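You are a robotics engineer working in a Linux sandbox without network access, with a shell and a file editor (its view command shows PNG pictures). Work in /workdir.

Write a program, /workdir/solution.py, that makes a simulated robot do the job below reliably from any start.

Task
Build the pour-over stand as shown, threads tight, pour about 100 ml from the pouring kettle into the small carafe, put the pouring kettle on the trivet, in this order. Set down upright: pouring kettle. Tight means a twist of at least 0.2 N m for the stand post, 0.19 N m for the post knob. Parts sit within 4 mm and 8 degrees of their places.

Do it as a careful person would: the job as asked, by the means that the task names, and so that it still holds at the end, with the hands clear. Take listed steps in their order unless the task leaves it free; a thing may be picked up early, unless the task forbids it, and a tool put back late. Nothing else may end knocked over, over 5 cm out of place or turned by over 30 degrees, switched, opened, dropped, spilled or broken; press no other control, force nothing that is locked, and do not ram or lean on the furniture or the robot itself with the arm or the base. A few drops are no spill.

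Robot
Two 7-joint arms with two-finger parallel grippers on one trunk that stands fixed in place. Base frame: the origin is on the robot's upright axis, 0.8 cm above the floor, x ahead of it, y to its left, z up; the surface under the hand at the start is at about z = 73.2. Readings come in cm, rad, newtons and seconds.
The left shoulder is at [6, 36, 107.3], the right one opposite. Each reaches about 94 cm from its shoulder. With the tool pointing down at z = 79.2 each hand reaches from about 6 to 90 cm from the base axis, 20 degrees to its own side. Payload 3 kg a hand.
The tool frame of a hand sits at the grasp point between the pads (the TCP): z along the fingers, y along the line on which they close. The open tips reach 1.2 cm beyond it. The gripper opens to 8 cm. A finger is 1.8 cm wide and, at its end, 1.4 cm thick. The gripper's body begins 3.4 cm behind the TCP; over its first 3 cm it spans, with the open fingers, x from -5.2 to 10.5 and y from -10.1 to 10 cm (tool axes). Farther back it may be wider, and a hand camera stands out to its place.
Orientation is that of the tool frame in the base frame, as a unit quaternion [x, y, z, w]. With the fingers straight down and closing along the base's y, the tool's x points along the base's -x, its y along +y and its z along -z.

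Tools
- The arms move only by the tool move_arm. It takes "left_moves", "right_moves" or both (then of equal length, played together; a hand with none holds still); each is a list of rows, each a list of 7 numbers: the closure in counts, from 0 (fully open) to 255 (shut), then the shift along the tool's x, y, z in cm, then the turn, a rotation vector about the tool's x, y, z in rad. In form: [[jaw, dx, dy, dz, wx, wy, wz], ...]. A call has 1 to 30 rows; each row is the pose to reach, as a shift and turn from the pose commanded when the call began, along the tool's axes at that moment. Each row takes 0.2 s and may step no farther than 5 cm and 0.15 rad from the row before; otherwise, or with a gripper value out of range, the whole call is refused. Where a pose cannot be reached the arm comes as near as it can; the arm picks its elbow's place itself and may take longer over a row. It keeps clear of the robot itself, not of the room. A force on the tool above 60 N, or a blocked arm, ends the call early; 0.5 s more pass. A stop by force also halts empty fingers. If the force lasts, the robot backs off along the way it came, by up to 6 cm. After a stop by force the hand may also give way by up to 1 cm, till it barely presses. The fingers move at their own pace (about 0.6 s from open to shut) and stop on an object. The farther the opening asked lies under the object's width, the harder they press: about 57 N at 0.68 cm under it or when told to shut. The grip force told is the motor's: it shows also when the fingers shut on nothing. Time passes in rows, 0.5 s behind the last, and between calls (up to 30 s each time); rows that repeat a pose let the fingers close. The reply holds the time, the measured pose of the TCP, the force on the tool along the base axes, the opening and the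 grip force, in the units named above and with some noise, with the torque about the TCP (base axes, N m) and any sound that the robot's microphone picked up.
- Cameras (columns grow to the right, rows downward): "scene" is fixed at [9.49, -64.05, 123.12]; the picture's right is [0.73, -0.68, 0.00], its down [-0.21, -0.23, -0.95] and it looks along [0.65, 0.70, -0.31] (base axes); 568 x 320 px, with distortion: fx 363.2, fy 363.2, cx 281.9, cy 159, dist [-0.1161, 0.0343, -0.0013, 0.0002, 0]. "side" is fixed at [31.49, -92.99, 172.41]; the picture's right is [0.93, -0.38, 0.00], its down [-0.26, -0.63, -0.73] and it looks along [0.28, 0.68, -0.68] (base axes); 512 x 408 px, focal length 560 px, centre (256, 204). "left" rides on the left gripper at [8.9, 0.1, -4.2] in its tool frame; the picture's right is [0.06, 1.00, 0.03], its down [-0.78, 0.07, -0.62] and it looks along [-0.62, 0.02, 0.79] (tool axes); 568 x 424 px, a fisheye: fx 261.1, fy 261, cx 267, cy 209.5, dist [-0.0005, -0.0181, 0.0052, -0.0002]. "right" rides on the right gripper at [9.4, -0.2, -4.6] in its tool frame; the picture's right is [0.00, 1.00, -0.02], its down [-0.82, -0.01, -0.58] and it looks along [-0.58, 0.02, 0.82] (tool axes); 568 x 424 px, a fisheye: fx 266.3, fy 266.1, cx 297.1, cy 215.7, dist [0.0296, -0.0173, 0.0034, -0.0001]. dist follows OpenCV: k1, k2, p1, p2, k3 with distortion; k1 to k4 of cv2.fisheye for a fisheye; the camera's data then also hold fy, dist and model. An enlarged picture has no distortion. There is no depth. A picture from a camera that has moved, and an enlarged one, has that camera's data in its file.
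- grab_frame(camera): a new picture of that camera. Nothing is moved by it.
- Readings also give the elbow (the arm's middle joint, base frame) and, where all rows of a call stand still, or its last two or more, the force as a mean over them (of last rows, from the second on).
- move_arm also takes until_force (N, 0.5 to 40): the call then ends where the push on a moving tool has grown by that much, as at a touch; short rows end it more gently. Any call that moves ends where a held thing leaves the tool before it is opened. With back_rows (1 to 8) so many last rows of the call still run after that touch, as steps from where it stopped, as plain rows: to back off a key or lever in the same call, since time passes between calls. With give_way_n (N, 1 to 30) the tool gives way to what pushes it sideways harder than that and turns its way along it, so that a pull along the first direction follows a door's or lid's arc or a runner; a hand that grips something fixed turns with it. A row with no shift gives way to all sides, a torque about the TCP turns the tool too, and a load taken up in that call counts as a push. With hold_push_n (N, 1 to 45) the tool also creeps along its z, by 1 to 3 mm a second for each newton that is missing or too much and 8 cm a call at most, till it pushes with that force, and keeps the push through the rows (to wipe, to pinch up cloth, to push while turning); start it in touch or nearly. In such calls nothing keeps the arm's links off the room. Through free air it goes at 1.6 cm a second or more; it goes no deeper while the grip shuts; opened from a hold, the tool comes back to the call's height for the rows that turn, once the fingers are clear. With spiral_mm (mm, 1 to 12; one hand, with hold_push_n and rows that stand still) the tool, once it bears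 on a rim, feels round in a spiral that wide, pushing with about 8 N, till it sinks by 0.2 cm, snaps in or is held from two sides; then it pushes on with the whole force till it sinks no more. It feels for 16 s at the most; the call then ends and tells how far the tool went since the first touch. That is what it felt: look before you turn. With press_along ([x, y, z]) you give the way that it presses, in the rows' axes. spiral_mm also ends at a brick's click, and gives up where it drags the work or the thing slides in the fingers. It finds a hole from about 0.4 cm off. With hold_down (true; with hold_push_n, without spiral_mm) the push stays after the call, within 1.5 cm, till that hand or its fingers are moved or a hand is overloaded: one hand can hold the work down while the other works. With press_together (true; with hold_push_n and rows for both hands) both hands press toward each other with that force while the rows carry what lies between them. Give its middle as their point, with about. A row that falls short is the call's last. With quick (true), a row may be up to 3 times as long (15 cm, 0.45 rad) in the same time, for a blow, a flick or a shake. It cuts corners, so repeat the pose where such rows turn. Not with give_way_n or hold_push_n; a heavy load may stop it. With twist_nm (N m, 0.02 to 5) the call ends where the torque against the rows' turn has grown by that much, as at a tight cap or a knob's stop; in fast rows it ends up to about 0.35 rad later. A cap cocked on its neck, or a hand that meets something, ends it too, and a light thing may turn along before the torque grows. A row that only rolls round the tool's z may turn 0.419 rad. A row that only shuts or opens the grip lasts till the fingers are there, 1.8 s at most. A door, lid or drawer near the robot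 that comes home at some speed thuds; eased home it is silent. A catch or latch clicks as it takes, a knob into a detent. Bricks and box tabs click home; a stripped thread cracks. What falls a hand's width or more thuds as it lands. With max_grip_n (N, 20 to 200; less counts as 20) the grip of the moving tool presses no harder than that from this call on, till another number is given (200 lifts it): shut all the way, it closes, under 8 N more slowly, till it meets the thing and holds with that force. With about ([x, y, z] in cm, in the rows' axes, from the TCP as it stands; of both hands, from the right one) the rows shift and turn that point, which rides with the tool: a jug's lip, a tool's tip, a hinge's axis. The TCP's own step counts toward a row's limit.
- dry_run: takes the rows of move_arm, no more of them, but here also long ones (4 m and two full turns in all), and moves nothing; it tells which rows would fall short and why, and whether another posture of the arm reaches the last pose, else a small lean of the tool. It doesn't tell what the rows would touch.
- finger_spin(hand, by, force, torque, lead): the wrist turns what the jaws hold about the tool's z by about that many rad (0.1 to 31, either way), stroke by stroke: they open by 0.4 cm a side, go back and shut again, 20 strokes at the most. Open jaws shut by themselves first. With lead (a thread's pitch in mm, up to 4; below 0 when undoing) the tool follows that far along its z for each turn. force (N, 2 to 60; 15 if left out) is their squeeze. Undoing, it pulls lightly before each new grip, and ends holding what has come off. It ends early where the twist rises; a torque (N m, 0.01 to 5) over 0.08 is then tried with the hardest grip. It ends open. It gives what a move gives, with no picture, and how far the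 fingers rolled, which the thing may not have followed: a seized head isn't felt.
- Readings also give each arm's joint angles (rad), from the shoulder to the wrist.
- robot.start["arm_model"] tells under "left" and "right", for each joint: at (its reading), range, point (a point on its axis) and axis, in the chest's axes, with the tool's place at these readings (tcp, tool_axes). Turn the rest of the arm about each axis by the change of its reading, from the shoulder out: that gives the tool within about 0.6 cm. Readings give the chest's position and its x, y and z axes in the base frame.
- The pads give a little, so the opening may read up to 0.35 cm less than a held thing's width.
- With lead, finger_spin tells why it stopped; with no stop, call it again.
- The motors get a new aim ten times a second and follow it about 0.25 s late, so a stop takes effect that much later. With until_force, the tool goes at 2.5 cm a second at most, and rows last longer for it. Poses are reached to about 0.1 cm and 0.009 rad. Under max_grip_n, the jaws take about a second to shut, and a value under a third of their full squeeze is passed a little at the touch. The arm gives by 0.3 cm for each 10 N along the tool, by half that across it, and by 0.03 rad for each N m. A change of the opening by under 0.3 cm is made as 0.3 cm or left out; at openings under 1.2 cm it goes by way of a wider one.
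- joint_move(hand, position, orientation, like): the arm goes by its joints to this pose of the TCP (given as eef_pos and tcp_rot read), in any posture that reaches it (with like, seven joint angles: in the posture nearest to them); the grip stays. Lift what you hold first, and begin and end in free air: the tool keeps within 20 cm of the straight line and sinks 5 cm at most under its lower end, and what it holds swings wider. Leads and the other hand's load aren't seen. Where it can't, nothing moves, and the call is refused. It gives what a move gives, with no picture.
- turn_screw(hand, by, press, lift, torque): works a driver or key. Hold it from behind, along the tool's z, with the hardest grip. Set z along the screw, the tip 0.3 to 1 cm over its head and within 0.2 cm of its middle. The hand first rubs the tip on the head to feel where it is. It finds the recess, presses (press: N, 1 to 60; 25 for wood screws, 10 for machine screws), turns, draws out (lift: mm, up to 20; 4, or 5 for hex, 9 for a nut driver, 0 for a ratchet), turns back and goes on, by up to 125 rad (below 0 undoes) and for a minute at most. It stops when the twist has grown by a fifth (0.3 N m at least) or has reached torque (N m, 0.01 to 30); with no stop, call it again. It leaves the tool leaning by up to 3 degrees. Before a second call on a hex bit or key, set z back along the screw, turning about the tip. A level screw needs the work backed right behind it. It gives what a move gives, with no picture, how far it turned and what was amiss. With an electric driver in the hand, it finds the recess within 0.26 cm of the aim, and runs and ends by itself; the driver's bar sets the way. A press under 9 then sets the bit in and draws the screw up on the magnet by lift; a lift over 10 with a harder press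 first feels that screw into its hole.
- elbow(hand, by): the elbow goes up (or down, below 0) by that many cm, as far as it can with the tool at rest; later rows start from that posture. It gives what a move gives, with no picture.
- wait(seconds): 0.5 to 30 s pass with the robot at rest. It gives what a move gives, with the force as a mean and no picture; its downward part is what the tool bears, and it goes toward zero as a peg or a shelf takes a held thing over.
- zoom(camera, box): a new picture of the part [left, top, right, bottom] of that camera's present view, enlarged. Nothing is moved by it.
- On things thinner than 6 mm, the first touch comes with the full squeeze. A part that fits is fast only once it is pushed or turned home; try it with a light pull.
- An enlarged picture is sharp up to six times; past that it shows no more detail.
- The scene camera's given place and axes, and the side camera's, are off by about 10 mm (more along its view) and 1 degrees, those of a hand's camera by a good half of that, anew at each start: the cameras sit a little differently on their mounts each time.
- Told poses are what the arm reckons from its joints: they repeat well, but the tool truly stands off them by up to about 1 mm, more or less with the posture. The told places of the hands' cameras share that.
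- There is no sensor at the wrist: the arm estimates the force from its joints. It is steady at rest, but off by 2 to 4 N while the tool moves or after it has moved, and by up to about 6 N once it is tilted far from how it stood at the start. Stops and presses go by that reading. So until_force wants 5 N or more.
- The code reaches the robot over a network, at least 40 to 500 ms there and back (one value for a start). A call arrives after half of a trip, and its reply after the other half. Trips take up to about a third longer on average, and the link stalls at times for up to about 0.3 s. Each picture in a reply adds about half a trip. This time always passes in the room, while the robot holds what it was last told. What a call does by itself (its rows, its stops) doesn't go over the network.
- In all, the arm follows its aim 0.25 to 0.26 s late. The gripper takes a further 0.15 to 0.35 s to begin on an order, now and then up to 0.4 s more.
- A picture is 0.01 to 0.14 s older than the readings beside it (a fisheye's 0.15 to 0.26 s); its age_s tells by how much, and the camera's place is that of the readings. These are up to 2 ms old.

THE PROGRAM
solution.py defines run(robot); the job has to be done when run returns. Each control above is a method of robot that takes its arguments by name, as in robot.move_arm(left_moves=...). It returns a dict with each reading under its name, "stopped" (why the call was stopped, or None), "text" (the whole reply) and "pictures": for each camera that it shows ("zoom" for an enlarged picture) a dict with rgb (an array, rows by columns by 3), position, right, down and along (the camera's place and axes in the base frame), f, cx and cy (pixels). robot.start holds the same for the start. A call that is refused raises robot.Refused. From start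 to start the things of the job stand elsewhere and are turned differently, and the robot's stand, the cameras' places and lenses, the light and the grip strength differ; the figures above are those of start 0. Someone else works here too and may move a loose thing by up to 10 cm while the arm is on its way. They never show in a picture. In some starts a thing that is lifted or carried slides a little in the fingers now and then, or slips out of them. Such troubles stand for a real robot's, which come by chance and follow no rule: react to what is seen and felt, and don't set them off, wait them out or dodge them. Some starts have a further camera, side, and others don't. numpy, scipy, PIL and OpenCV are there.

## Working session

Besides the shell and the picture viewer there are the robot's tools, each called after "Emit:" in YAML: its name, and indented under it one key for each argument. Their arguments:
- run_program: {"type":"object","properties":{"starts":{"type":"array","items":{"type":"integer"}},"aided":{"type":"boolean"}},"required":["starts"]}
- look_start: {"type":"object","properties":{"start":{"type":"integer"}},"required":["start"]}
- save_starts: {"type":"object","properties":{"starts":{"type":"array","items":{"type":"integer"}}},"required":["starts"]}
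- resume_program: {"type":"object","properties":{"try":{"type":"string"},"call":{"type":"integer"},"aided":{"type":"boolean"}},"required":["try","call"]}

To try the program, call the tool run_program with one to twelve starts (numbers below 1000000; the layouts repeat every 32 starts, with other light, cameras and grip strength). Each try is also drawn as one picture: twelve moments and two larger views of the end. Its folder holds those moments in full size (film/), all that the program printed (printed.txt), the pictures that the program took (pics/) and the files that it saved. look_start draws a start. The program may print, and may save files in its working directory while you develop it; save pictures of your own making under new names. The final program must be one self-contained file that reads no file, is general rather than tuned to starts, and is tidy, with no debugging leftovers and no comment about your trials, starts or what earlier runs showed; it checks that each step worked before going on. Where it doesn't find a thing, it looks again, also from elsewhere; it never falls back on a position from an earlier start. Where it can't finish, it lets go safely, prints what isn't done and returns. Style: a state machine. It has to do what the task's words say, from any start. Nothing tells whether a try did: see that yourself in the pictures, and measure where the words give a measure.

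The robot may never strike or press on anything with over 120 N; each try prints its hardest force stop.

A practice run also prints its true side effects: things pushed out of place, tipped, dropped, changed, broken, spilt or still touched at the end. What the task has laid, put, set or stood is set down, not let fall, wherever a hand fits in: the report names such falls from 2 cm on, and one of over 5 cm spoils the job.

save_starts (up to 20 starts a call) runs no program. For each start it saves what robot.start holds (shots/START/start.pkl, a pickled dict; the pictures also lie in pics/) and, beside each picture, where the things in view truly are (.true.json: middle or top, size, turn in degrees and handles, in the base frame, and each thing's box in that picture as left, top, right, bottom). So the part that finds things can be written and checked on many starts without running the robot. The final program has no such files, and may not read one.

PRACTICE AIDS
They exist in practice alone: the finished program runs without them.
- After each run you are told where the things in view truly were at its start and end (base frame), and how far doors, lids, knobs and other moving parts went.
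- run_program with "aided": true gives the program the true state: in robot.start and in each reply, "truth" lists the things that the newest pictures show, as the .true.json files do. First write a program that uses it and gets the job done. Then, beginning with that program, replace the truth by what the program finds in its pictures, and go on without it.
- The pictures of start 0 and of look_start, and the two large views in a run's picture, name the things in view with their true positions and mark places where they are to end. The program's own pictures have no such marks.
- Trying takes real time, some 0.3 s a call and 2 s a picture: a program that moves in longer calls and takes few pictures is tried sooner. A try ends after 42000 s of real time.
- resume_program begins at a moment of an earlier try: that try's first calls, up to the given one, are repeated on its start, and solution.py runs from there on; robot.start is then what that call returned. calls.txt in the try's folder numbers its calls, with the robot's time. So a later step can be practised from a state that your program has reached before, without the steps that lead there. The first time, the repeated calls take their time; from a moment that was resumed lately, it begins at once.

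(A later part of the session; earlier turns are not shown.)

```bash
cd /workdir && cat src/g_planner.py
```

```text
from f_scene import *


# ---------------------------------------------------------------- planning

BACK_OFF, LIFT, CARRY_HEIGHT, MOST_TILT = 7.0, 4.0, 24.5, np.radians(44)
HARD, FARTHEST_STUD, ASTRIDE = 5.0, 77.8, 8.0
SPOUT_TIP = np.array([SPOUT[-1][0], 0, SPOUT[-1][1]])


def strain(clearance, slack):
    """The cost of working with this much room (cm) and joint slack (rad); infinite where there is too little."""
    clearance, slack = np.minimum(clearance, 3) - 0.15, np.minimum(slack, 0.6) - 0.03
    return np.where((clearance > 0) & (slack > 0), 1 / (abs(clearance) + 0.1) + 0.25 / (abs(slack) + 0.02), np.inf)


def rise_over(name):
    """How high above its seat a thing is brought before it is set in."""
    return PARTS[name].thread + PARTS[name].entry + 3.2


class Errand(NamedTuple):
    """Which hand takes which thing and how; stops are the poses in which it may be put down, if not at its seat."""
    cost: float
    name: str
    hand: Hand
    grasp: np.ndarray
    width: float
    posture: np.ndarray
    stops: np.ndarray


class Planner:
    """Chooses grasps, postures, viewpoints and ways that keep clear of everything."""

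    def __init__(self, scene, hands, coming=()):
        self.scene, self.hands, self.coming = scene, hands, coming
        self.shunned, self.chance = [], np.random.default_rng(0)

    def within(self, scene):
        return Planner(scene, self.hands)

    def hand_room(self, tools, gap, but=()):
        """The hand's clearance at these poses; the finger tips may come close to the table."""
        balls = hand_balls(gap)
        middles = apply(tools, balls[:, :3])
        height = self.scene.headroom(middles) - balls[:, 3]
        height[:, :-len(PALM)] += 1.5 * (height[:, :-len(PALM)] > 0.2)
        room = height.min(1)
        above = np.flatnonzero(room > 0)
        for some in np.split(above, range(200, len(above), 200)):
            room[some] = np.minimum(room[some], self.scene.clearance(middles[some], balls[:, 3], but))
        return room

    def load_room(self, name, poses, but=()):
        hull = self.scene.shapes[name].hull
        points = apply(poses, hull[thin_out(hull, 1.6)])
        return np.minimum(points[..., 2].min(1) - self.scene.table, self.scene.clearance(points, 0.3, [name, *but]))

    def other_room(self, hand, middles, radii):
        """For each set of balls, the distance from the other arm and what it holds, now and in its coming postures."""
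        other = hand.other
        postures = np.array([other.q, *self.coming])
        theirs, sizes = other.chain.bulk(postures)
        if other.held:
            hull = self.scene.shapes[other.held].hull
            load = apply(other.chain.forward(postures)[0] @ other.hold, hull[thin_out(hull, 6)])
            theirs, sizes = np.concatenate([theirs, load], 1), np.r_[sizes, np.ones(load.shape[1])]
        return np.min([(norm(middles[:, :, None] - balls) - radii[:, None] - sizes).min((1, 2)) for balls in theirs], 0)

    def arm_room(self, hand, q, alone=False):
        """The arm's clearance from the room, from the robot's body and, unless it is alone, from the other arm."""
        middles, radii = hand.chain.bulk(q)
        arm, size = middles[:, :len(FOREARM) + 3], radii[:len(FOREARM) + 3] + 0.5
        room = np.min([self.scene.clearance(arm, size), (self.scene.headroom(arm) - size).min(1),
                       (box_distance(middles[:, 2:], [-20, -44, 0], [15, 44, 118]) - radii[2:]).min(1)], 0)
        return room if alone else np.minimum(room, self.other_room(hand, middles, radii) / 2)

    def reach(self, hand, tools, gap, but=(), rise=0.0, back=0.0, alone=True, leeway=0.0):
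        """Costs and postures (tools, tries) of being at these poses, with a way up and a way back from each.
        The leeway is how much of the margin round the arm and hand may be used up."""
        legs = [shift(z=up * share) @ tools @ shift(z=-out * share)
                for up, out in ((rise, 0), (0, back)) if up or out for share in (0.4, 1)]
        room = np.full(len(tools), np.inf)
        for leg in [tools, *legs]:
            room[room > 0.15] = np.minimum(room[room > 0.15], self.hand_room(leg[room > 0.15], gap, but) + leeway)
        near = (room > 0.15) & (norm(apply(tools, [0, 0, -21]) - hand.chain.points[0]) < 82)
        near &= apply(tools, place(hand.camera.mount))[:, 2] > self.scene.table + 1.5
        cost, postures = np.full((len(tools), 6), np.inf), np.zeros((len(tools), 6, 7))
        if near.any():
            postures[near], slack = hand.chain.solve(tools[near])
            i, k = np.nonzero(slack > 0.03)
            i, slack = np.flatnonzero(near)[i], slack[i, k]
            if len(i):
                q = postures[i, k]
                arm_room = self.arm_room(hand, q, alone)
                for leg in legs[1::2]:
                    then, its_slack = hand.chain.track(q, leg[i], 5)
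                    slack = np.minimum(slack, its_slack)
                    arm_room = np.minimum(arm_room, self.arm_room(hand, then, alone))
                twist = 0.15 * abs(q[:, [2, 4]]).sum(1) + 0.03 * norm(q - hand.q)
                cost[i, k] = strain(np.minimum(room[i], arm_room + leeway), slack) + twist
        return cost, postures

    def dislike(self, name):
        """What each grasp of a thing costs against the best one; infinite where the open hand would touch the thing."""
        part = PARTS[name]
        balls = np.array([hand_balls(opening) for opening in part.openings])
        room = (self.scene.shapes[name].distance(apply(part.grasps, balls[..., :3])) - balls[..., 3]).min(1)
        cost = 1.2 * norm(part.grasps[:, :3, 2] - part.grasps[0, :3, 2]) * (name != "kettle")
        if not part.round:  # held by one end, a thing sags between pads that close across its length
            cost += (9 + 12 * len(self.shunned)) * part.grasps[:, 1, 1] ** 2 * part.for_seat
        return np.where(room > -0.2, cost, np.inf)

    def handle(self, hand, name, poses, grasps, placing, leeway=0.0):
        """Costs and postures (grasps, poses, tries) of taking a thing up from these poses, or of placing it there."""
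        part = PARTS[name]
        tools = (poses @ grasps[:, None]).reshape(-1, 4, 4)
        but, rise = ([name, part.parent], rise_over(name)) if placing else ([name], LIFT)
        cost, postures = self.reach(hand, tools, part.openings.max(), but, rise, BACK_OFF, leeway=leeway)
        return cost.reshape(len(grasps), len(poses), 6), postures.reshape(len(grasps), len(poses), 6, 7)

    def pouring(self, yaws, tilt):
        """The kettle's poses at this tilt, with the spout 1 cm off the dripper's rim and its tip near the middle."""
        tilted = shift(-0.7) @ turn(y=tilt) @ pose(-SPOUT_TIP)
        points = apply(tilted, self.scene.shapes["kettle"].surface[::5])
        outside = np.maximum(norm(points[:, :2]) - self.scene.shapes["dripper"].high[0], 0)
        height = np.max(np.sqrt(1 - outside[outside < 1] ** 2) - points[outside < 1, 2], initial=2.0)
        return pose(place(self.scene.seat("dripper")) + UP * (DRIPPER_TOP + height)) @ turn(z=yaws) @ tilted

    def level_ways(self, hand, postures, starts, grasps, goals, pour, extra=0.0):
        """The best way to carry the kettle upright from one of the starts to one of the goals, and to pour or let go.
        Gives its cost, the numbers of its start and goal, and the tool's poses up to a place over the goal."""
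        s, g, long_way = (v.ravel() for v in np.mgrid[:len(starts), :len(goals), :2])
        swing = wrap(yaw_of(goals[g]) - yaw_of(starts[s]))
        swing -= 2 * np.pi * np.sign(swing) * long_way
        s, g, swing = s[abs(swing) < 4.5], g[abs(swing) < 4.5], swing[abs(swing) < 4.5]
        first = shift(z=np.maximum(self.scene.table + LIFT - starts[s, 2, 3], 0)) @ starts[s] @ grasps[s]
        last = shift(z=0.0 if pour else LIFT) @ goals[g] @ grasps[s]
        high = [shift(z=self.scene.table + CARRY_HEIGHT - (end @ inverse(grasps[s]))[:, 2, 3]) @ end
                for end in (first, last)]
        high = [pose(unit((hand.chain.points[0] - place(top)) * [1, 1, 0]) * abs(top - end)[:, 2, 3:] * 0.25) @ top
                for top, end in zip(high, (first, last))]
        unturned = pose(place(high[1])) @ turn(z=-swing) @ pose(rotation=high[1][:, :3, :3])
        way = [blend(first, high[0], share) for share in np.linspace(0, 1, 5)]
        for share in np.linspace(0, 1, 13)[1:]:
            between = blend(high[0], unturned, share)
            way.append(pose(place(between)) @ turn(z=swing * share) @ pose(rotation=between[:, :3, :3]))
        way += [blend(high[1], last, share) for share in np.linspace(0, 1, 5)[1:]]
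        if pour:
            tail = [self.pouring(yaw_of(goals[g]), tilt) @ grasps[s] for tilt in np.linspace(0, MOST_TILT, 6)[1:]]
        else:
            tail = [goals[g] @ grasps[s] @ shift(z=-BACK_OFF * share) for share in (0, 0.5, 1)]
        tools = np.stack(way + tail, 1)
        q, slack = np.tile(postures[s, None], (1, tools.shape[1], 1)), np.ones(len(s))
        for k in range(tools.shape[1]):
            live = slack > 0.03
            if live.any():
                q[live, k], now = hand.chain.track(q[live, k - 1], tools[live, k], 3)
                slack[live] = np.minimum(slack[live], now)
        effort = 0.08 * norm(np.diff(q, axis=1)).sum(1) + np.broadcast_to(extra, (len(starts), len(goals)))[s, g]
        hope, best = strain(3, slack) + effort, (np.inf, 0, 0, None)
        for i in np.argsort(hope)[:250]:
            if hope[i] + 0.3 < best[0]:
                loads = tools[i] @ inverse(grasps[s[i]])
                room = min(self.hand_room(tools[i], PARTS["kettle"].openings.max(), ["kettle"]).min(),
                           self.load_room("kettle", loads[:len(way) - 4 * pour]).min(),
                           self.arm_room(hand, q[i], True).min(),
                           self.load_room("kettle", loads, ["dripper"]).min() if pour else 3)
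                if (cost := strain(room, slack[i]) + effort[i]) < best[0]:
                    best = cost, s[i], g[i], tools[i, :len(way)]
        return best

    def goals(self, name, pour):
        """The poses in which a thing may be brought to its place."""
        if pour:
            return self.pouring(np.arange(24) * np.pi / 12, 0.0)
        return shift(z=PARTS[name].thread) @ self.scene.seat(name) @ all_round(1 if name == "brass arm" else 24)

    def taking(self, name):
        """Costs and postures (hands, grasps, turns, tries) of taking a thing up from where it is."""
        poses = self.scene.poses[name] @ all_round(24 if PARTS[name].round else 1)
        tries = [self.handle(hand, name, poses, PARTS[name].grasps, False) for hand in self.hands]
        cost, postures = map(np.array, zip(*tries))
        for hand, posture in self.shunned:
            cost[self.hands.index(hand)] += 3.0 * (norm(postures[self.hands.index(hand)] - posture) < 0.6)
        caught = self.load_room(name, shift(z=[2.5, 4, 5.5, 7]) @ poses[0], self.scene.built).min() < 0.3
        return cost + self.dislike(name)[:, None, None] + HARD * caught, postures

    def setting(self, name, places, final):
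        """The costs (hands, grasps, places) of setting a thing down, in the best of each place's turns."""
        usable = PARTS[name].for_seat | (not final)
        cost = np.full((2, len(usable), len(places)), np.inf)
        for its_cost, hand in zip(cost, self.hands):
            tries = self.handle(hand, name, places.reshape(-1, 4, 4), PARTS[name].grasps[usable], final)[0]
            its_cost[usable] = tries.reshape(usable.sum(), *places.shape[:2], 6).min((2, 3))
        return cost

    def transfers(self, name, taking, places, extra, final, pour=False):
        """For each hand, the cheapest errand that brings a thing to one of the places, which have these extra costs."""
        part, at, errands = PARTS[name], self.scene.poses[name], []
        setting = [None] * 2 if name == "kettle" else self.setting(name, places, final)
        for hand, cost, postures, then in zip(self.hands, *taking, setting):
            cost = np.where((part.for_seat | (not final))[:, None, None], cost, np.inf)
            if not np.isfinite(cost).any() or not len(places):
                continue
            if name == "kettle":
                g, t, k = np.unravel_index(np.argsort(cost, None), cost.shape)
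                unlike = np.sort(np.unique(np.c_[g, np.round(postures[g, t, k] / 2)], axis=0, return_index=True)[1])
                g, t, k = (v[unlike][np.isfinite(cost[g, t, k][unlike])][:20] for v in (g, t, k))
                total, i, goal, _ = self.level_ways(hand, postures[g, t, k], np.tile(at, (len(g), 1, 1)),
                                                    part.grasps[g], places[:, 0], pour, cost[g, t, k, None] + extra)
                g, t, k = g[i], t[i], k[i]
            else:
                totals = cost[..., None] + (then + extra)[:, None, None]
                total, (g, t, k, goal) = totals.min(), np.unravel_index(totals.argmin(), totals.shape)
            grasp, stops = all_round(cost.shape[1])[t] @ part.grasps[g], None if final else places[goal]
            errands.append(Errand(total, name, hand, grasp, part.widths[g], postures[g, t, k], stops))
        return errands

    def errands(self, name, pour=False, aside=False, away_from=None):
        """Ways to bring a thing to its seat, or to a place on the table from where that will be easier."""
        later, taking = self.within(self.scene.foreseen(name)), self.taking(name)
        if not np.isfinite(taking[0]).any():
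            return self.swivels() if name == "post" and abs(self.scene.poses[name][2, 2]) < 0.5 else []
        goals = later.goals(name, pour)[:, None]
        errands = [] if aside else self.transfers(name, taking, goals, 0.0, True, pour)
        if all(errand.cost > 8 for errand in errands) and not later.scene.is_seated(name):
            places = self.scene.free_places(name)
            there, finish = later.setting(name, places, False), later.setting(name, goals[::3], True).min(2)
            for _ in range(2):
                onward = (there + (self.dislike(name) + finish)[..., None]).min((0, 1)) + 3
                finish = np.minimum(finish, (there + onward).min(2, initial=np.inf))
            from_edge = (inverse(self.scene.poses["room"]) @ places[:, 0])[:, 0, 3]
            onward += 2 * ramp(abs(from_edge - 17), 4, 13)
            if away_from:
                onward += self.hindrance(name, places[:, 0], away_from)
            errands += self.transfers(name, taking, places, onward, False)
        return [errand for errand in errands if np.isfinite(errand.cost)]

    def swivels(self):
        """Ways to swing the lying post round on the table, by closing the fingers on it askew."""
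        scene, at, errands = self.scene, self.scene.poses["post"], []
        for height, swing in product((5, 6.5, 8, 10, 11.5), (-0.95, -0.8, -0.6, 0.6, 0.8, 0.95)):
            pivots = frame(apply(at, height * UP), UP, at[:3, 2]) @ turn(z=swing * np.linspace(0, 1, 6))
            poses = pivots[1:] @ inverse(pivots[0]) @ at
            middle = apply(inverse(scene.poses["room"]) @ poses[-1], [4.5 * UP, 10.5 * UP])
            if np.all(middle[:, :2] * [1, -1] > 0.3) and self.load_room("post", shift(z=1) @ poses).min() > -0.2:
                tools = pivots[-1] @ pinches(0 * UP, range(-50, 51, 10), 0.5)
                for hand in self.hands:
                    cost, postures = self.reach(hand, tools, ASTRIDE, back=BACK_OFF, leeway=0.2)
                    errands += [Errand(cost[g, k], "post", hand, inverse(at) @ tools[g], ASTRIDE, postures[g, k],
                                       poses[-1:]) for g, k in np.argwhere(np.isfinite(cost))]
        return errands

    def pulls(self, loose):
        """If the stand's top would be out of reach: ways to draw the bare base nearer, or to make room for that."""
        scene, stud = self.scene, self.scene.seat("post")
        hand = min(self.hands, key=lambda hand: norm(hand.chain.points[0] - place(stud)))
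        way, askew = (hand.chain.points[0] - place(stud)) * [1, 1, 0], np.linspace(-0.6, 0.6, 7)
        if norm(way) < FARTHEST_STUD or len(scene.built) > 1:
            return []
        lengths = np.minimum((norm(way) - FARTHEST_STUD + 1) / np.cos(askew), 4.4)
        steps = apply(turn(z=askew), unit(way)) * lengths[:, None]
        goals = frame(place(stud) + steps, UP, 11 * stud[:3, 0] - steps) @ inverse(PARTS["post"].seat)
        hulls = apply(goals, scene.shapes["base"].hull)
        room = sum(np.minimum(scene.clearance(hulls, 0, ["base", *but]), 1) for but in ((), loose))
        best = np.argmax(room - 0.2 * abs(askew))
        for other in loose:
            if scene.shapes[other].distance(apply(inverse(scene.poses[other]), hulls[best])).min() < 0.4:
                if asides := self.errands(other, False, True, "base"):
                    return asides
        cost, postures = self.reach(hand, scene.poses["base"] @ STUD.grasps, STUD.openings[0], ["base"], back=BACK_OFF)
        return [Errand(cost[g, k], "base", hand, STUD.grasps[g], STUD.widths[g], postures[g, k], goals[[best]])
                for g, k in np.argwhere(np.isfinite(cost))]

    def hardship(self, name, scene):
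        return self.within(scene).taking(name)[0].min()

    def hindrance(self, name, places, wanted):
        """The cost of setting a thing aside in each of these poses, for the one that is wanted."""
        scene = self.scene.without()
        hull = apply(scene.poses[wanted], scene.shapes[wanted].hull)
        cost = 20 * ramp(norm(place(places)[:, None] - hull).min(1), 18, 8) ** 2
        cost[norm(place(places) - place(scene.poses[name])) < 4] = np.inf
        if wanted in PARTS and name in ("carafe", "dripper"):
            for i, at in enumerate(places):
                scene.poses[name] = at
                cost[i] += min(self.hardship(wanted, scene), 25)
        return cost

    def next_errand(self, name, pour):
        """What to do next for this thing. What is in the way, or would be shut in by the stand, goes aside first."""
        scene = self.scene
        loose = [other for other in PARTS if other not in scene.built and other != "kettle"]

        def shut_in(other):
            bare = scene.without(*(each for each in loose if each != other))
            then = self.hardship(other, bare.foreseen(other))
            return then > HARD and self.hardship(other, bare) < then - 2

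        if pulls := self.pulls(loose):
            return min(pulls, key=lambda errand: errand.cost)
        for wanted in [other for other in [*loose, "kettle"] if other != name and shut_in(other)] + [name]:
            errands, hardship = self.errands(wanted, pour, wanted != name), self.hardship(wanted, scene)
            if (hardship > HARD or not errands) and not scene.is_seated(wanted):
                others = [other for other in loose if other != wanted]
                for group in [*combinations(others, 1), *combinations(others, 2)]:
                    cleared = scene.without(*group)
                    if (self.hardship(wanted, cleared) < hardship - 2
                            or not errands and self.within(cleared).errands(wanted, pour, wanted != name)):
                        firsts = [first for first, second in zip(group, group[::-1])
                                  if first == second or self.hardship(second, scene.without(first)) < np.inf]
                        if asides := sum((self.errands(first, False, True, wanted) for first in firsts), []):
                            errands = asides
                            break
            if errands:
                self.last_cost = min(errand.cost for errand in errands)  # DEV
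                return min(errands, key=lambda errand: errand.cost)
        raise Trouble(f"no way was found to take the {name}", name)

    def viewpoints(self, hand, target, distances, slopes, earlier=(), subject=()):
        """Costs and postures in which the camera sees the target, best freely and away from the earlier eyes."""
        far, slope, bearing, roll = (v.ravel() for v in np.meshgrid(
            distances, np.radians(slopes), np.arange(18) * np.pi / 9, np.arange(4) * np.pi / 2))
        gaze = slanting(bearing, slope)
        eyes = target - gaze * far[:, None]
        tools = frame(eyes, gaze, UP) @ turn(z=roll) @ turn(y=0.4) @ pose(-place(hand.camera.mount))
        cost, postures = self.reach(hand, tools, 8, alone=False)
        lines = target + (eyes - target)[:, None] * np.linspace(0.15, 0.8, 14)[:, None]
        sight = np.minimum(self.scene.clearance(lines, 0, subject), self.other_room(hand, lines, np.zeros(1)) + 2)
        cost += 3 * ramp(sight, 4.5, 1)[:, None]
        for eye in earlier:
            cost += 2 * ramp(norm(unit(eye - target) + gaze), 0.6, 0)[:, None]
        return cost, postures

    def level_views(self, hand, yaw):
        """Costs and postures in which a hand watches the carafe while the other one pours."""
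        pourer = hand.other
        coming = [pourer.q]
        for tilt in np.linspace(0, MOST_TILT + 0.1, 4)[1:]:
            coming.append(pourer.chain.track(coming[-1][None], self.pouring([yaw], tilt) @ inverse(pourer.hold))[0][0])
        middle = place(self.scene.poses["carafe"]) + 4 * UP
        planner = Planner(self.scene, self.hands, coming[2:])
        return planner.viewpoints(hand, middle, [27, 36], [17, 25], (), self.scene.built[:3])

    def backstops(self, hand):
        """Costs and postures in which shut fingers bar the ring from turning, clear of the other hand as it spins."""
        angles = np.meshgrid([52, 60, 68, *range(75, 136, 15)], [3, 15, 27], [-15, 15, *range(-90, 91, 30)])
        bearing, slope, roll = np.radians(angles).reshape(3, -1)
        tools, ahead = frame(0 * UP, slanting(bearing, slope), -UP) @ turn(z=roll), heading(bearing)
        corners = apply(tools, [(x, y, 1.2) for x in (-0.7, 0.7) for y in (-1.3, 1.3)])
        tools = self.scene.seat("brass arm") @ pose(
            [SPAN, 0, 0.3] - ahead * (3.4 + np.sum(corners * ahead[:, None], -1).max(1))[:, None]
            - UP * corners[..., 2].mean(1)[:, None] * 0.5) @ tools
        balls = np.r_[PALM, HAND_BULK[:3]]
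        middles = apply(inverse(hand.other.tool) @ tools, balls[:, :3])
        swept = np.min([np.maximum(norm(middles[..., :2]) - radius, middles[..., 2] - depth) - balls[:, 3]
                        for radius, depth in ((11.2, -2.2), (4.8, 1.7))], (0, 2))
        cost, postures = self.reach(hand, tools, 0, ["brass arm"], back=BACK_OFF, alone=False)
        return cost + (strain(swept + 1, 1) + abs(bearing - 1.77) + 0.5 * abs(roll))[:, None], postures

    def ranked(self, hand, cost, postures):
        """A few unlike ones of the postures, the best first. It counts against one if the straight way is barred."""
        postures, cost, chosen = postures[np.isfinite(cost)], cost[np.isfinite(cost)], []
        if len(cost):
            room = [self.arm_room(hand, hand.q + (postures - hand.q) * share) for share in (0.3, 0.5, 0.7, 0.85)]
            cost += 2 * ramp(np.min(room, 0), 4, -2)
            self.last_cost = cost.min()  # DEV
        for posture in postures[np.argsort(cost)]:
            if len(chosen) < 6 and all(norm(posture - other) > 1 for other in chosen):
                chosen.append(posture)
        return chosen

    def route(self, hand, goal):
        """Postures that lead to the goal posture through free air by straight moves of the joints, or None."""
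        chain, ends = hand.chain, np.array([hand.q, goal])
        tools = chain.forward(ends)[0]
        inward, back = unit(([25, 0, 0] + 0.5 * chain.points[0] - place(tools)) * [1, 1, 0]), -tools[:, :3, 2]
        nodes = [ends, [(turned, -0.3, 0, 1.8, 0, 1.5, ends[:, 6].mean()) for turned in (-0.5, 0, 0.5)]]
        for offset in (UP + 0.1 * inward, UP + inward, 0.3 * UP + inward, inward - 0.3 * UP, 0.5 * UP + back, back):
            q = ends
            for far in (6, 13, 20, 28):
                q, slack = chain.track(q, pose(unit(offset) * far) @ tools, 5)
                nodes.append(q[slack > 0.03])
        nodes.append(np.linspace(*ends, 60) + self.chance.normal(0, 0.4, (60, 7)))
        nodes = np.concatenate(nodes)

        def room(q):
            poses = chain.forward(q)[0]
            least = np.minimum(self.hand_room(poses, hand.gap), self.arm_room(hand, q))
            return np.minimum(least, self.load_room(hand.held, poses @ hand.hold)) if hand.held else least

        def risk(a, b):
            length = abs(a - b) @ [70, 70, 50, 55, 25, 25, 12] + 1e-6
            q = a + (b - a) * np.linspace(0, 1, int(length / 3) + 3)[:, None]
            if room(q[2::4]).min() < -1:
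                return np.inf
            free, low = room(q), ramp(chain.forward(q)[0][:, 2, 3] - self.scene.table, 16, 8)
            if free.min() < min(1.0, free[0] - 0.1, free[-1] - 0.1):
                return np.inf
            return length * np.mean(0.12 * np.maximum(3.5 - free, 0) ** 2 + 0.1 * low)

        nodes = nodes[(room(nodes) > 1.0) & (chain.slack(nodes) > 0.03) | (np.arange(len(nodes)) < 2)]
        spots = place(chain.forward(nodes)[0])
        cost, known = 1.2 + 2 * norm(nodes[:, None] - nodes) + 0.04 * norm(spots[:, None] - spots), set()
        while True:
            before = csgraph.dijkstra(cost, indices=0, return_predecessors=True)[1]
            if before[1] < 0:
                return None
            path = [1]
            while path[0]:
                path.insert(0, before[path[0]])
            unknown = [(a, b) for a, b in zip(path, path[1:]) if (a, b) not in known]
            if not unknown:
                return nodes[path]
            for a, b in unknown:
                cost[a, b] += risk(nodes[a], nodes[b])
                known.add((a, b))
```

```bash
cd /workdir && cat tools/rl.py; cat src/z_dev.py; grep -n "" runs/091_start409/log.txt | tail -70 | cut -c1-220
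```

```text
"""helpers on recorded runs"""
import sys,glob; sys.path.insert(0,'/workdir/tools')
from sol import *
from mont import mont
def rundir(a): return os.path.basename(sorted(glob.glob('/workdir/runs/'+(a.replace(':','_start') if ':' in a else a+'*')))[0])
class Fake:
    Refused=KeyError
    def __init__(s,st): s.start=st
SH={}
def job_at(run,call=None,state=None,step=None):
    """the Job as it was at the (last) snapshot with this call no., or the first with that state/step"""
    snap=None
    for r in records(rundir(run)):
        if r[0]=='start': st=r[1]
        if r[0]=='snap' and (call is None or r[3]==call) and state in (None,r[2]['state']) and step in (None,*r[2]['job']['todo'][:1]):
            snap=r
            if state or step: break
    job=D.job=Job(Fake(st)); job.scene.shapes=SH.setdefault('s',job.scene.shapes); restore(job,snap[2]); return job
def pics(run,idx=None):
    Q={}
    for r in records(rundir(run)):
        if r[0]=='start': CH={s:Chain(r[1],s) for s in ('left','right')}; Q={s:r[1][s+'_joint angles'] for s in CH}
        if r[0]=='call': Q={s:r[3].get(s+'_joint angles',Q[s]) for s in CH}
        if r[0]=='pic' and (idx is None or r[3] in idx):
            shot=dict(r[1],rgb=cv2.imdecode(r[1]['rgb'],1)); m=r[2]
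            c=Camera.__new__(Camera); c.shot,c.told,c.mount=shot,m['told'],m['mount']
            o='left' if m['side']=='right' else 'right'; p=Picture(shot,c,m['gap'],CH[o].bulk(np.array([Q[o]]))); p.Q=Q; p.meta,p.idx=m,r[3]; yield p
def draw(p,pts,im,col=(255,0,255)):
    for u in p.project(pts):
        if np.all(abs(u)<2000): cv2.circle(im,tuple(int(round(v*8)) for v in u),4,col,-1,cv2.LINE_AA,3)
def overlay(p,items=None,plain=False):
    im=p.shot['rgb'][...,::-1].copy(); m=p.meta; S=SH.setdefault('s',None) or SH.update(s=build_shapes()) or SH['s']
    if items is None: items=list(m['poses'].items())+([(m['held'],m['tool']@m['hold'])] if m['held'] else [])
    for n,at in items*(not plain):
        X=apply(at,S[n].contour(apply(inverse(at),p.eye))[0]); draw(p,X[p.shows(X)],im)
    cv2.putText(im,'p%d %s'%(p.idx,m['state']),(5,22),0,.7,(0,255,255),2); return im
if __name__=='__main__':
    # rl.py RUN i,j,k cols scale [plain]
    idx=[int(v) for v in sys.argv[2].split(',')]
    mont([overlay(p,plain='plain' in sys.argv) for p in pics(sys.argv[1],idx)],'/workdir/tmp/a.png',int(sys.argv[3]),float(sys.argv[4]))
# dev only: recorder, log and resume
import pickle, time, sys, os, traceback
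np.set_printoptions(suppress=True, precision=2, linewidth=200)
TN = {'cork pad':'cork pad','carafe':'small carafe','brass arm':'brass arm','dripper':'cone dripper','post':'stand post','knob':'post knob','kettle':'pouring kettle','trivet':'trivet','base':'stand base'}
class D: log = None; rec = None; job = None; truth = {}; calls = 0; pic = -1; t = 0
def truth_error(name, at):
    t = D.truth.get(TN.get(name))
    return None if t is None else apply(at, D.job.scene.shapes[name].middle) - t['centre']
def dev(tag, **k):
    if D.log is None: return
    pickle.dump(('dev', tag, dict(k), D.pic), D.rec)
    if 'at' in k: k['err'] = truth_error(k['name'], k.pop('at'))
    print('   ', tag, 'p%d' % D.pic, *[f'{n}={np.round(v, 2) if isinstance(v, (float, np.ndarray, list)) else v}'.replace('name=', '') for n, v in k.items() if v is not None], file=D.log, flush=True)
class Recorder:
    def __init__(s, robot): s.robot, s.start, s.Refused = robot, robot.start, robot.Refused
    def __getattr__(s, name):
        def call(**k):
            try: r = getattr(s.robot, name)(**k)
            except s.Refused as e: print('    REFUSED', name, e, file=D.log, flush=True); raise
            D.calls += 1; t0 = D.t; D.t = r.get('time_s', D.t); q = {a: b for a, b in r.items() if a != 'pictures'}
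            for c, p in (r.get('pictures') or {}).items():
                D.pic += 1; D.truth = {t['name']: t for t in r.get('truth') or [] if 'centre' in t}
                h = D.job.hands[k['camera'] == 'right']; j = D.job
                pickle.dump(('pic', dict(p, rgb=cv2.imencode('.png', p['rgb'])[1]), dict(side=h.side, gap=h.gap, told=h.camera.told, mount=h.camera.mount, state=j.state.name, step=j.todo[:1], poses=dict(j.scene.poses), built=list(j.scene.built), held=j.hand.held, hold=j.hand.hold, tool=j.hand.tool, truth=D.truth), D.pic), D.rec)
            pickle.dump(('call', name, k, q), D.rec); D.rec.flush()
            odd = {a: b for a, b in q.items() if 'out of reach' in a or 'stops so far' in a or 'sound' in a or 'heard' in a or a == 'fingers rolled'}
            if name == 'joint_move':
                e = abs(np.array(r[k['hand'] + '_joint angles']) - k['like']).max()
                if e > 0.25: odd['posture off'] = round(e, 2)
            if odd or (r.get('stopped') and 'as much as was asked' not in r['stopped'] and 'torque grew' not in r['stopped']): print('    !', name, k.get('by', ''), (r.get('stopped') or '')[:130], odd, file=D.log, flush=True)
            return r
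        return call
def snapshot(job):
    return dict(job={k: v for k, v in vars(job).items() if k not in ('robot', 'scene', 'hands', 'planner', 'finger_pictures', 'hand', 'shunned', 'empty', 'state', 'advance')}, state=job.state.name, hand=job.hands.index(job.hand),
                scene={k: v for k, v in vars(job.scene).items() if k != 'shapes'}, hands=[({k: v for k, v in vars(h).items() if k not in ('robot', 'chain', 'camera', 'reply', 'other')}, h.camera.mount, None) for h in job.hands])
def restore(job, s):
    vars(job).update(s['job']); vars(job.scene).update(s['scene']); job.state = State[s['state']]; job.hand = job.hands[s['hand']]
    for h, (v, m, c) in zip(job.hands, s['hands']): vars(h).update(v); h.camera.mount = m
def records(run):
    with open(f'/workdir/runs/{run}/rec.pkl', 'rb') as f:
        while True:
            try: yield pickle.load(f)
            except Exception: return
def run(robot):
    D.log, D.rec = open('log.txt', 'w'), open('rec.pkl', 'wb'); rb = Recorder(robot); snap = None; D.t = robot.start['time_s']
    if D.t > 0:
        for r in [r for run in OPT['resume'].split(',') for r in records(run) if r[0] in ('start', 'snap')]:
            if r[0] == 'start': rb.start = r[1]
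            if r[0] == 'snap' and r[1] <= D.t + 0.05 and (snap is None or r[1] > snap[1]): snap = r
    pickle.dump(('start', rb.start), D.rec)
    job = D.job = Job(rb)
    if snap: restore(job, snap[2]); D.calls = snap[3]; [h.note(robot.start) for h in job.hands]
    advance = job.advance
    def traced():
        pickle.dump(('snap', D.t, snapshot(job), D.calls), D.rec)
        D.bad = getattr(D, 'bad', 0) + (job.state is State.RECOVER)
        if D.bad > int(OPT.get('bad', 5)) or D.t > 2600 or OPT.get('until', '').replace('-', ' ') in (job.state.name, *job.todo[:1]): job.todo = []; return State.END
        print(job.state.name, job.todo[:1], job.hand.side, 'via' * (job.stops is not None), 'call', D.calls, 't', D.t, 'cpu %.0f' % time.process_time(), 'cost %.1f' % getattr(job.planner, 'last_cost', 0), file=D.log, flush=True)
        n = job.troubles; s = advance()
        return s
    job.advance = traced
    class Tee:
        def write(s, t): out.write(t); D.log.write(t)
        def flush(s): out.flush(); D.log.flush()
    out, sys.stdout = sys.stdout, Tee()
    if 'exp' in OPT: exec(open('/workdir/tmp/' + OPT['exp']).read(), globals()); job.run = lambda: exp(job)
    try: job.run(); print('poured %.0f' % job.poured, 'cpu %.0f' % time.process_time())
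    except Exception: print(traceback.format_exc()[-900:])
    finally: sys.stdout = out; D.log.close(); D.rec.close()
413:    pour p241 tilt=33.23 poured=86.41 ml=86.41 wet=True merit=0.91
414:    hold p242 kettle by=[-0.01  0.   -0.06] rot=[-0.   -0.55  0.14] like=1.23 err=[-0.08  0.1  -0.04]
415:    pour p243 tilt=33.23 poured=89.77 ml=89.77 wet=True merit=0.9
416:    hold p244 kettle by=[-0.01  0.   -0.06] rot=[ 0.01 -0.51  0.14] like=1.25 err=[-0.1   0.1   0.07]
417:    pour p245 tilt=33.23 poured=84.16 ml=84.16 wet=True merit=0.89
418:    hold p246 kettle by=[-0.01  0.   -0.06] rot=[ 0.01 -0.48  0.13] like=1.24 err=[-0.11  0.1   0.06]
419:    pour p247 tilt=34.47 poured=101.01 ml=101.01 wet=True merit=0.82
420:    hold p248 kettle by=[-0.01  0.   -0.06] rot=[ 0.02 -0.48  0.13] like=1.25 err=[-0.1   0.11  0.07]
421:    pour p249 tilt=34.47 poured=97.64 ml=97.64 wet=True merit=0.85
422:    hold p250 kettle by=[-0.01  0.   -0.06] rot=[ 0.02 -0.47  0.14] like=1.24 err=[-0.11  0.11  0.07]
423:    pour p251 tilt=34.47 poured=97.64 ml=97.64 wet=True merit=0.85
424:    hold p252 kettle by=[-0.    0.   -0.06] rot=[ 0.02 -0.45  0.14] like=1.25 err=[-0.11  0.11  0.07]
425:    pour p253 tilt=34.47 poured=97.64 ml=97.64 wet=True merit=0.85
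426:PLAN ['kettle'] right  call 709 t 1151.1 cpu 112 cost 1.2
427:    hold p254 kettle by=[-0.01  0.   -0.03] rot=[-0.02 -0.61 -0.04] like=1.24 err=[-0.07  0.11 -0.03]
428:CARRY ['kettle'] right  call 710 t 1151.1 cpu 113 cost 1.2
429:Trouble in CARRY: no way was found to carry the kettle
430:RECOVER ['kettle'] right  call 713 t 1156.9 cpu 113 cost 1.2
431:SEARCH ['kettle'] right  call 713 t 1156.9 cpu 113 cost 1.2
432:PLAN ['kettle'] right  call 713 t 1156.9 cpu 113 cost 1.2
433:    hold p255 kettle by=[-0.  0.  0.] rot=[-0.04 -0.14  0.05] like=1.22 err=[0.04 0.12 0.08]
434:CARRY ['kettle'] right  call 714 t 1156.9 cpu 113 cost 1.2
435:Trouble in CARRY: no way was found to carry the kettle
436:RECOVER ['kettle'] right  call 714 t 1156.9 cpu 113 cost 1.2
437:SEARCH ['kettle'] right  call 714 t 1156.9 cpu 113 cost 1.2
438:PLAN ['kettle'] right  call 714 t 1156.9 cpu 113 cost 1.2
439:    hold p256 kettle by=[-0.  0. -0.] rot=[-0.02 -0.04  0.04] like=1.21 err=[0.04 0.12 0.08]
440:CARRY ['kettle'] right  call 715 t 1156.9 cpu 113 cost 1.2
441:Trouble in CARRY: no way was found to carry the kettle
442:RECOVER ['kettle'] right  call 715 t 1156.9 cpu 113 cost 1.2
443:SEARCH ['kettle'] right via call 715 t 1156.9 cpu 113 cost 1.2
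444:PLAN ['kettle'] right via call 715 t 1156.9 cpu 113 cost 1.2
445:    hold p257 kettle by=[ 0.  0. -0.] rot=[-0.01 -0.02  0.02] like=1.21 err=[0.04 0.13 0.08]
446:CARRY ['kettle'] right via call 716 t 1156.9 cpu 114 cost 1.2
447:Trouble in CARRY: no way was found to carry the kettle
448:RECOVER ['kettle'] right via call 716 t 1156.9 cpu 114 cost 1.2
449:SEARCH ['kettle'] right via call 716 t 1156.9 cpu 114 cost 1.2
450:PLAN ['kettle'] right via call 716 t 1156.9 cpu 114 cost 1.2
451:    hold p258 kettle by=[ 0.  0. -0.] rot=[-0.    0.02  0.01] like=1.22 err=[0.03 0.13 0.08]
452:CARRY ['kettle'] right via call 717 t 1156.9 cpu 114 cost 1.2
453:Trouble in CARRY: no way was found to carry the kettle
454:RECOVER ['kettle'] right via call 717 t 1156.9 cpu 114 cost 1.2
455:SEARCH ['kettle'] right via call 717 t 1156.9 cpu 114 cost 1.2
456:PLAN ['kettle'] right via call 717 t 1156.9 cpu 114 cost 1.2
457:    hold p259 kettle by=[ 0.  0. -0.] rot=[0.   0.03 0.03] like=1.22 err=[0.02 0.12 0.07]
458:CARRY ['kettle'] right via call 718 t 1156.9 cpu 114 cost 1.2
459:Trouble in CARRY: no way was found to carry the kettle
460:RECOVER ['kettle'] right via call 718 t 1156.9 cpu 115 cost 1.2
461:SEARCH ['kettle'] right via call 718 t 1156.9 cpu 115 cost 1.2
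462:PLAN ['kettle'] right via call 718 t 1156.9 cpu 115 cost 1.2
463:    hold p260 kettle by=[ 0.    0.   -0.01] rot=[-0.    0.07  0.04] like=1.23 err=[0.01 0.12 0.06]
464:CARRY ['kettle'] right via call 719 t 1156.9 cpu 115 cost 1.2
465:Trouble in CARRY: no way was found to carry the kettle
466:RECOVER ['kettle'] right via call 719 t 1156.9 cpu 115 cost 1.2
467:SEARCH ['kettle'] right via call 719 t 1156.9 cpu 115 cost 1.2
468:PLAN ['kettle'] right via call 719 t 1156.9 cpu 115 cost 1.2
469:    hold p261 kettle by=[ 0.  0. -0.] rot=[-0.01  0.04  0.  ] like=1.23 err=[0.   0.12 0.05]
470:CARRY ['kettle'] right via call 720 t 1156.9 cpu 115 cost 1.2
471:Trouble in CARRY: no way was found to carry the kettle
472:LET_GO ['kettle'] right via call 720 t 1156.9 cpu 115 cost 1.2
473:    ! move_arm   {'right hand out of reach, approached as far as the arm can': 'row 22 (row 22: joint 2, 5 at its end (1 is at the shoulder); short by 0.4 cm and 0.017 rad)'}
474:    ! move_arm   {'right hand out of reach, approached as far as the arm can': 'row 11 (row 11: joint 2, 5 at its end (1 is at the shoulder); short by 0.4 cm and 0.017 rad)'}
475:    ! move_arm   {'right hand out of reach, approached as far as the arm can': 'row 11 (row 11: joint 2, 5 at its end (1 is at the shoulder); short by 0.4 cm and 0.017 rad)'}
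476:    ! move_arm   {'right hand out of reach, approached as far as the arm can': 'row 11 (row 11: joint 2, 5 at its end (1 is at the shoulder); short by 0.4 cm and 0.017 rad)'}
477:    ! move_arm   {'right hand out of reach, approached as far as the arm can': 'row 11 (row 11: joint 2, 5 at its end (1 is at the shoulder); short by 0.4 cm and 0.017 rad)'}
478:    ! move_arm   {'heard': 'thud, thud'}
479:PARK ['kettle'] right via call 728 t 1187.7 cpu 116 cost 1.2
480:Trouble in PARK: no free way was found for the right arm
481:Not done: put the kettle on the trivet
482:poured 98 cpu 116
```

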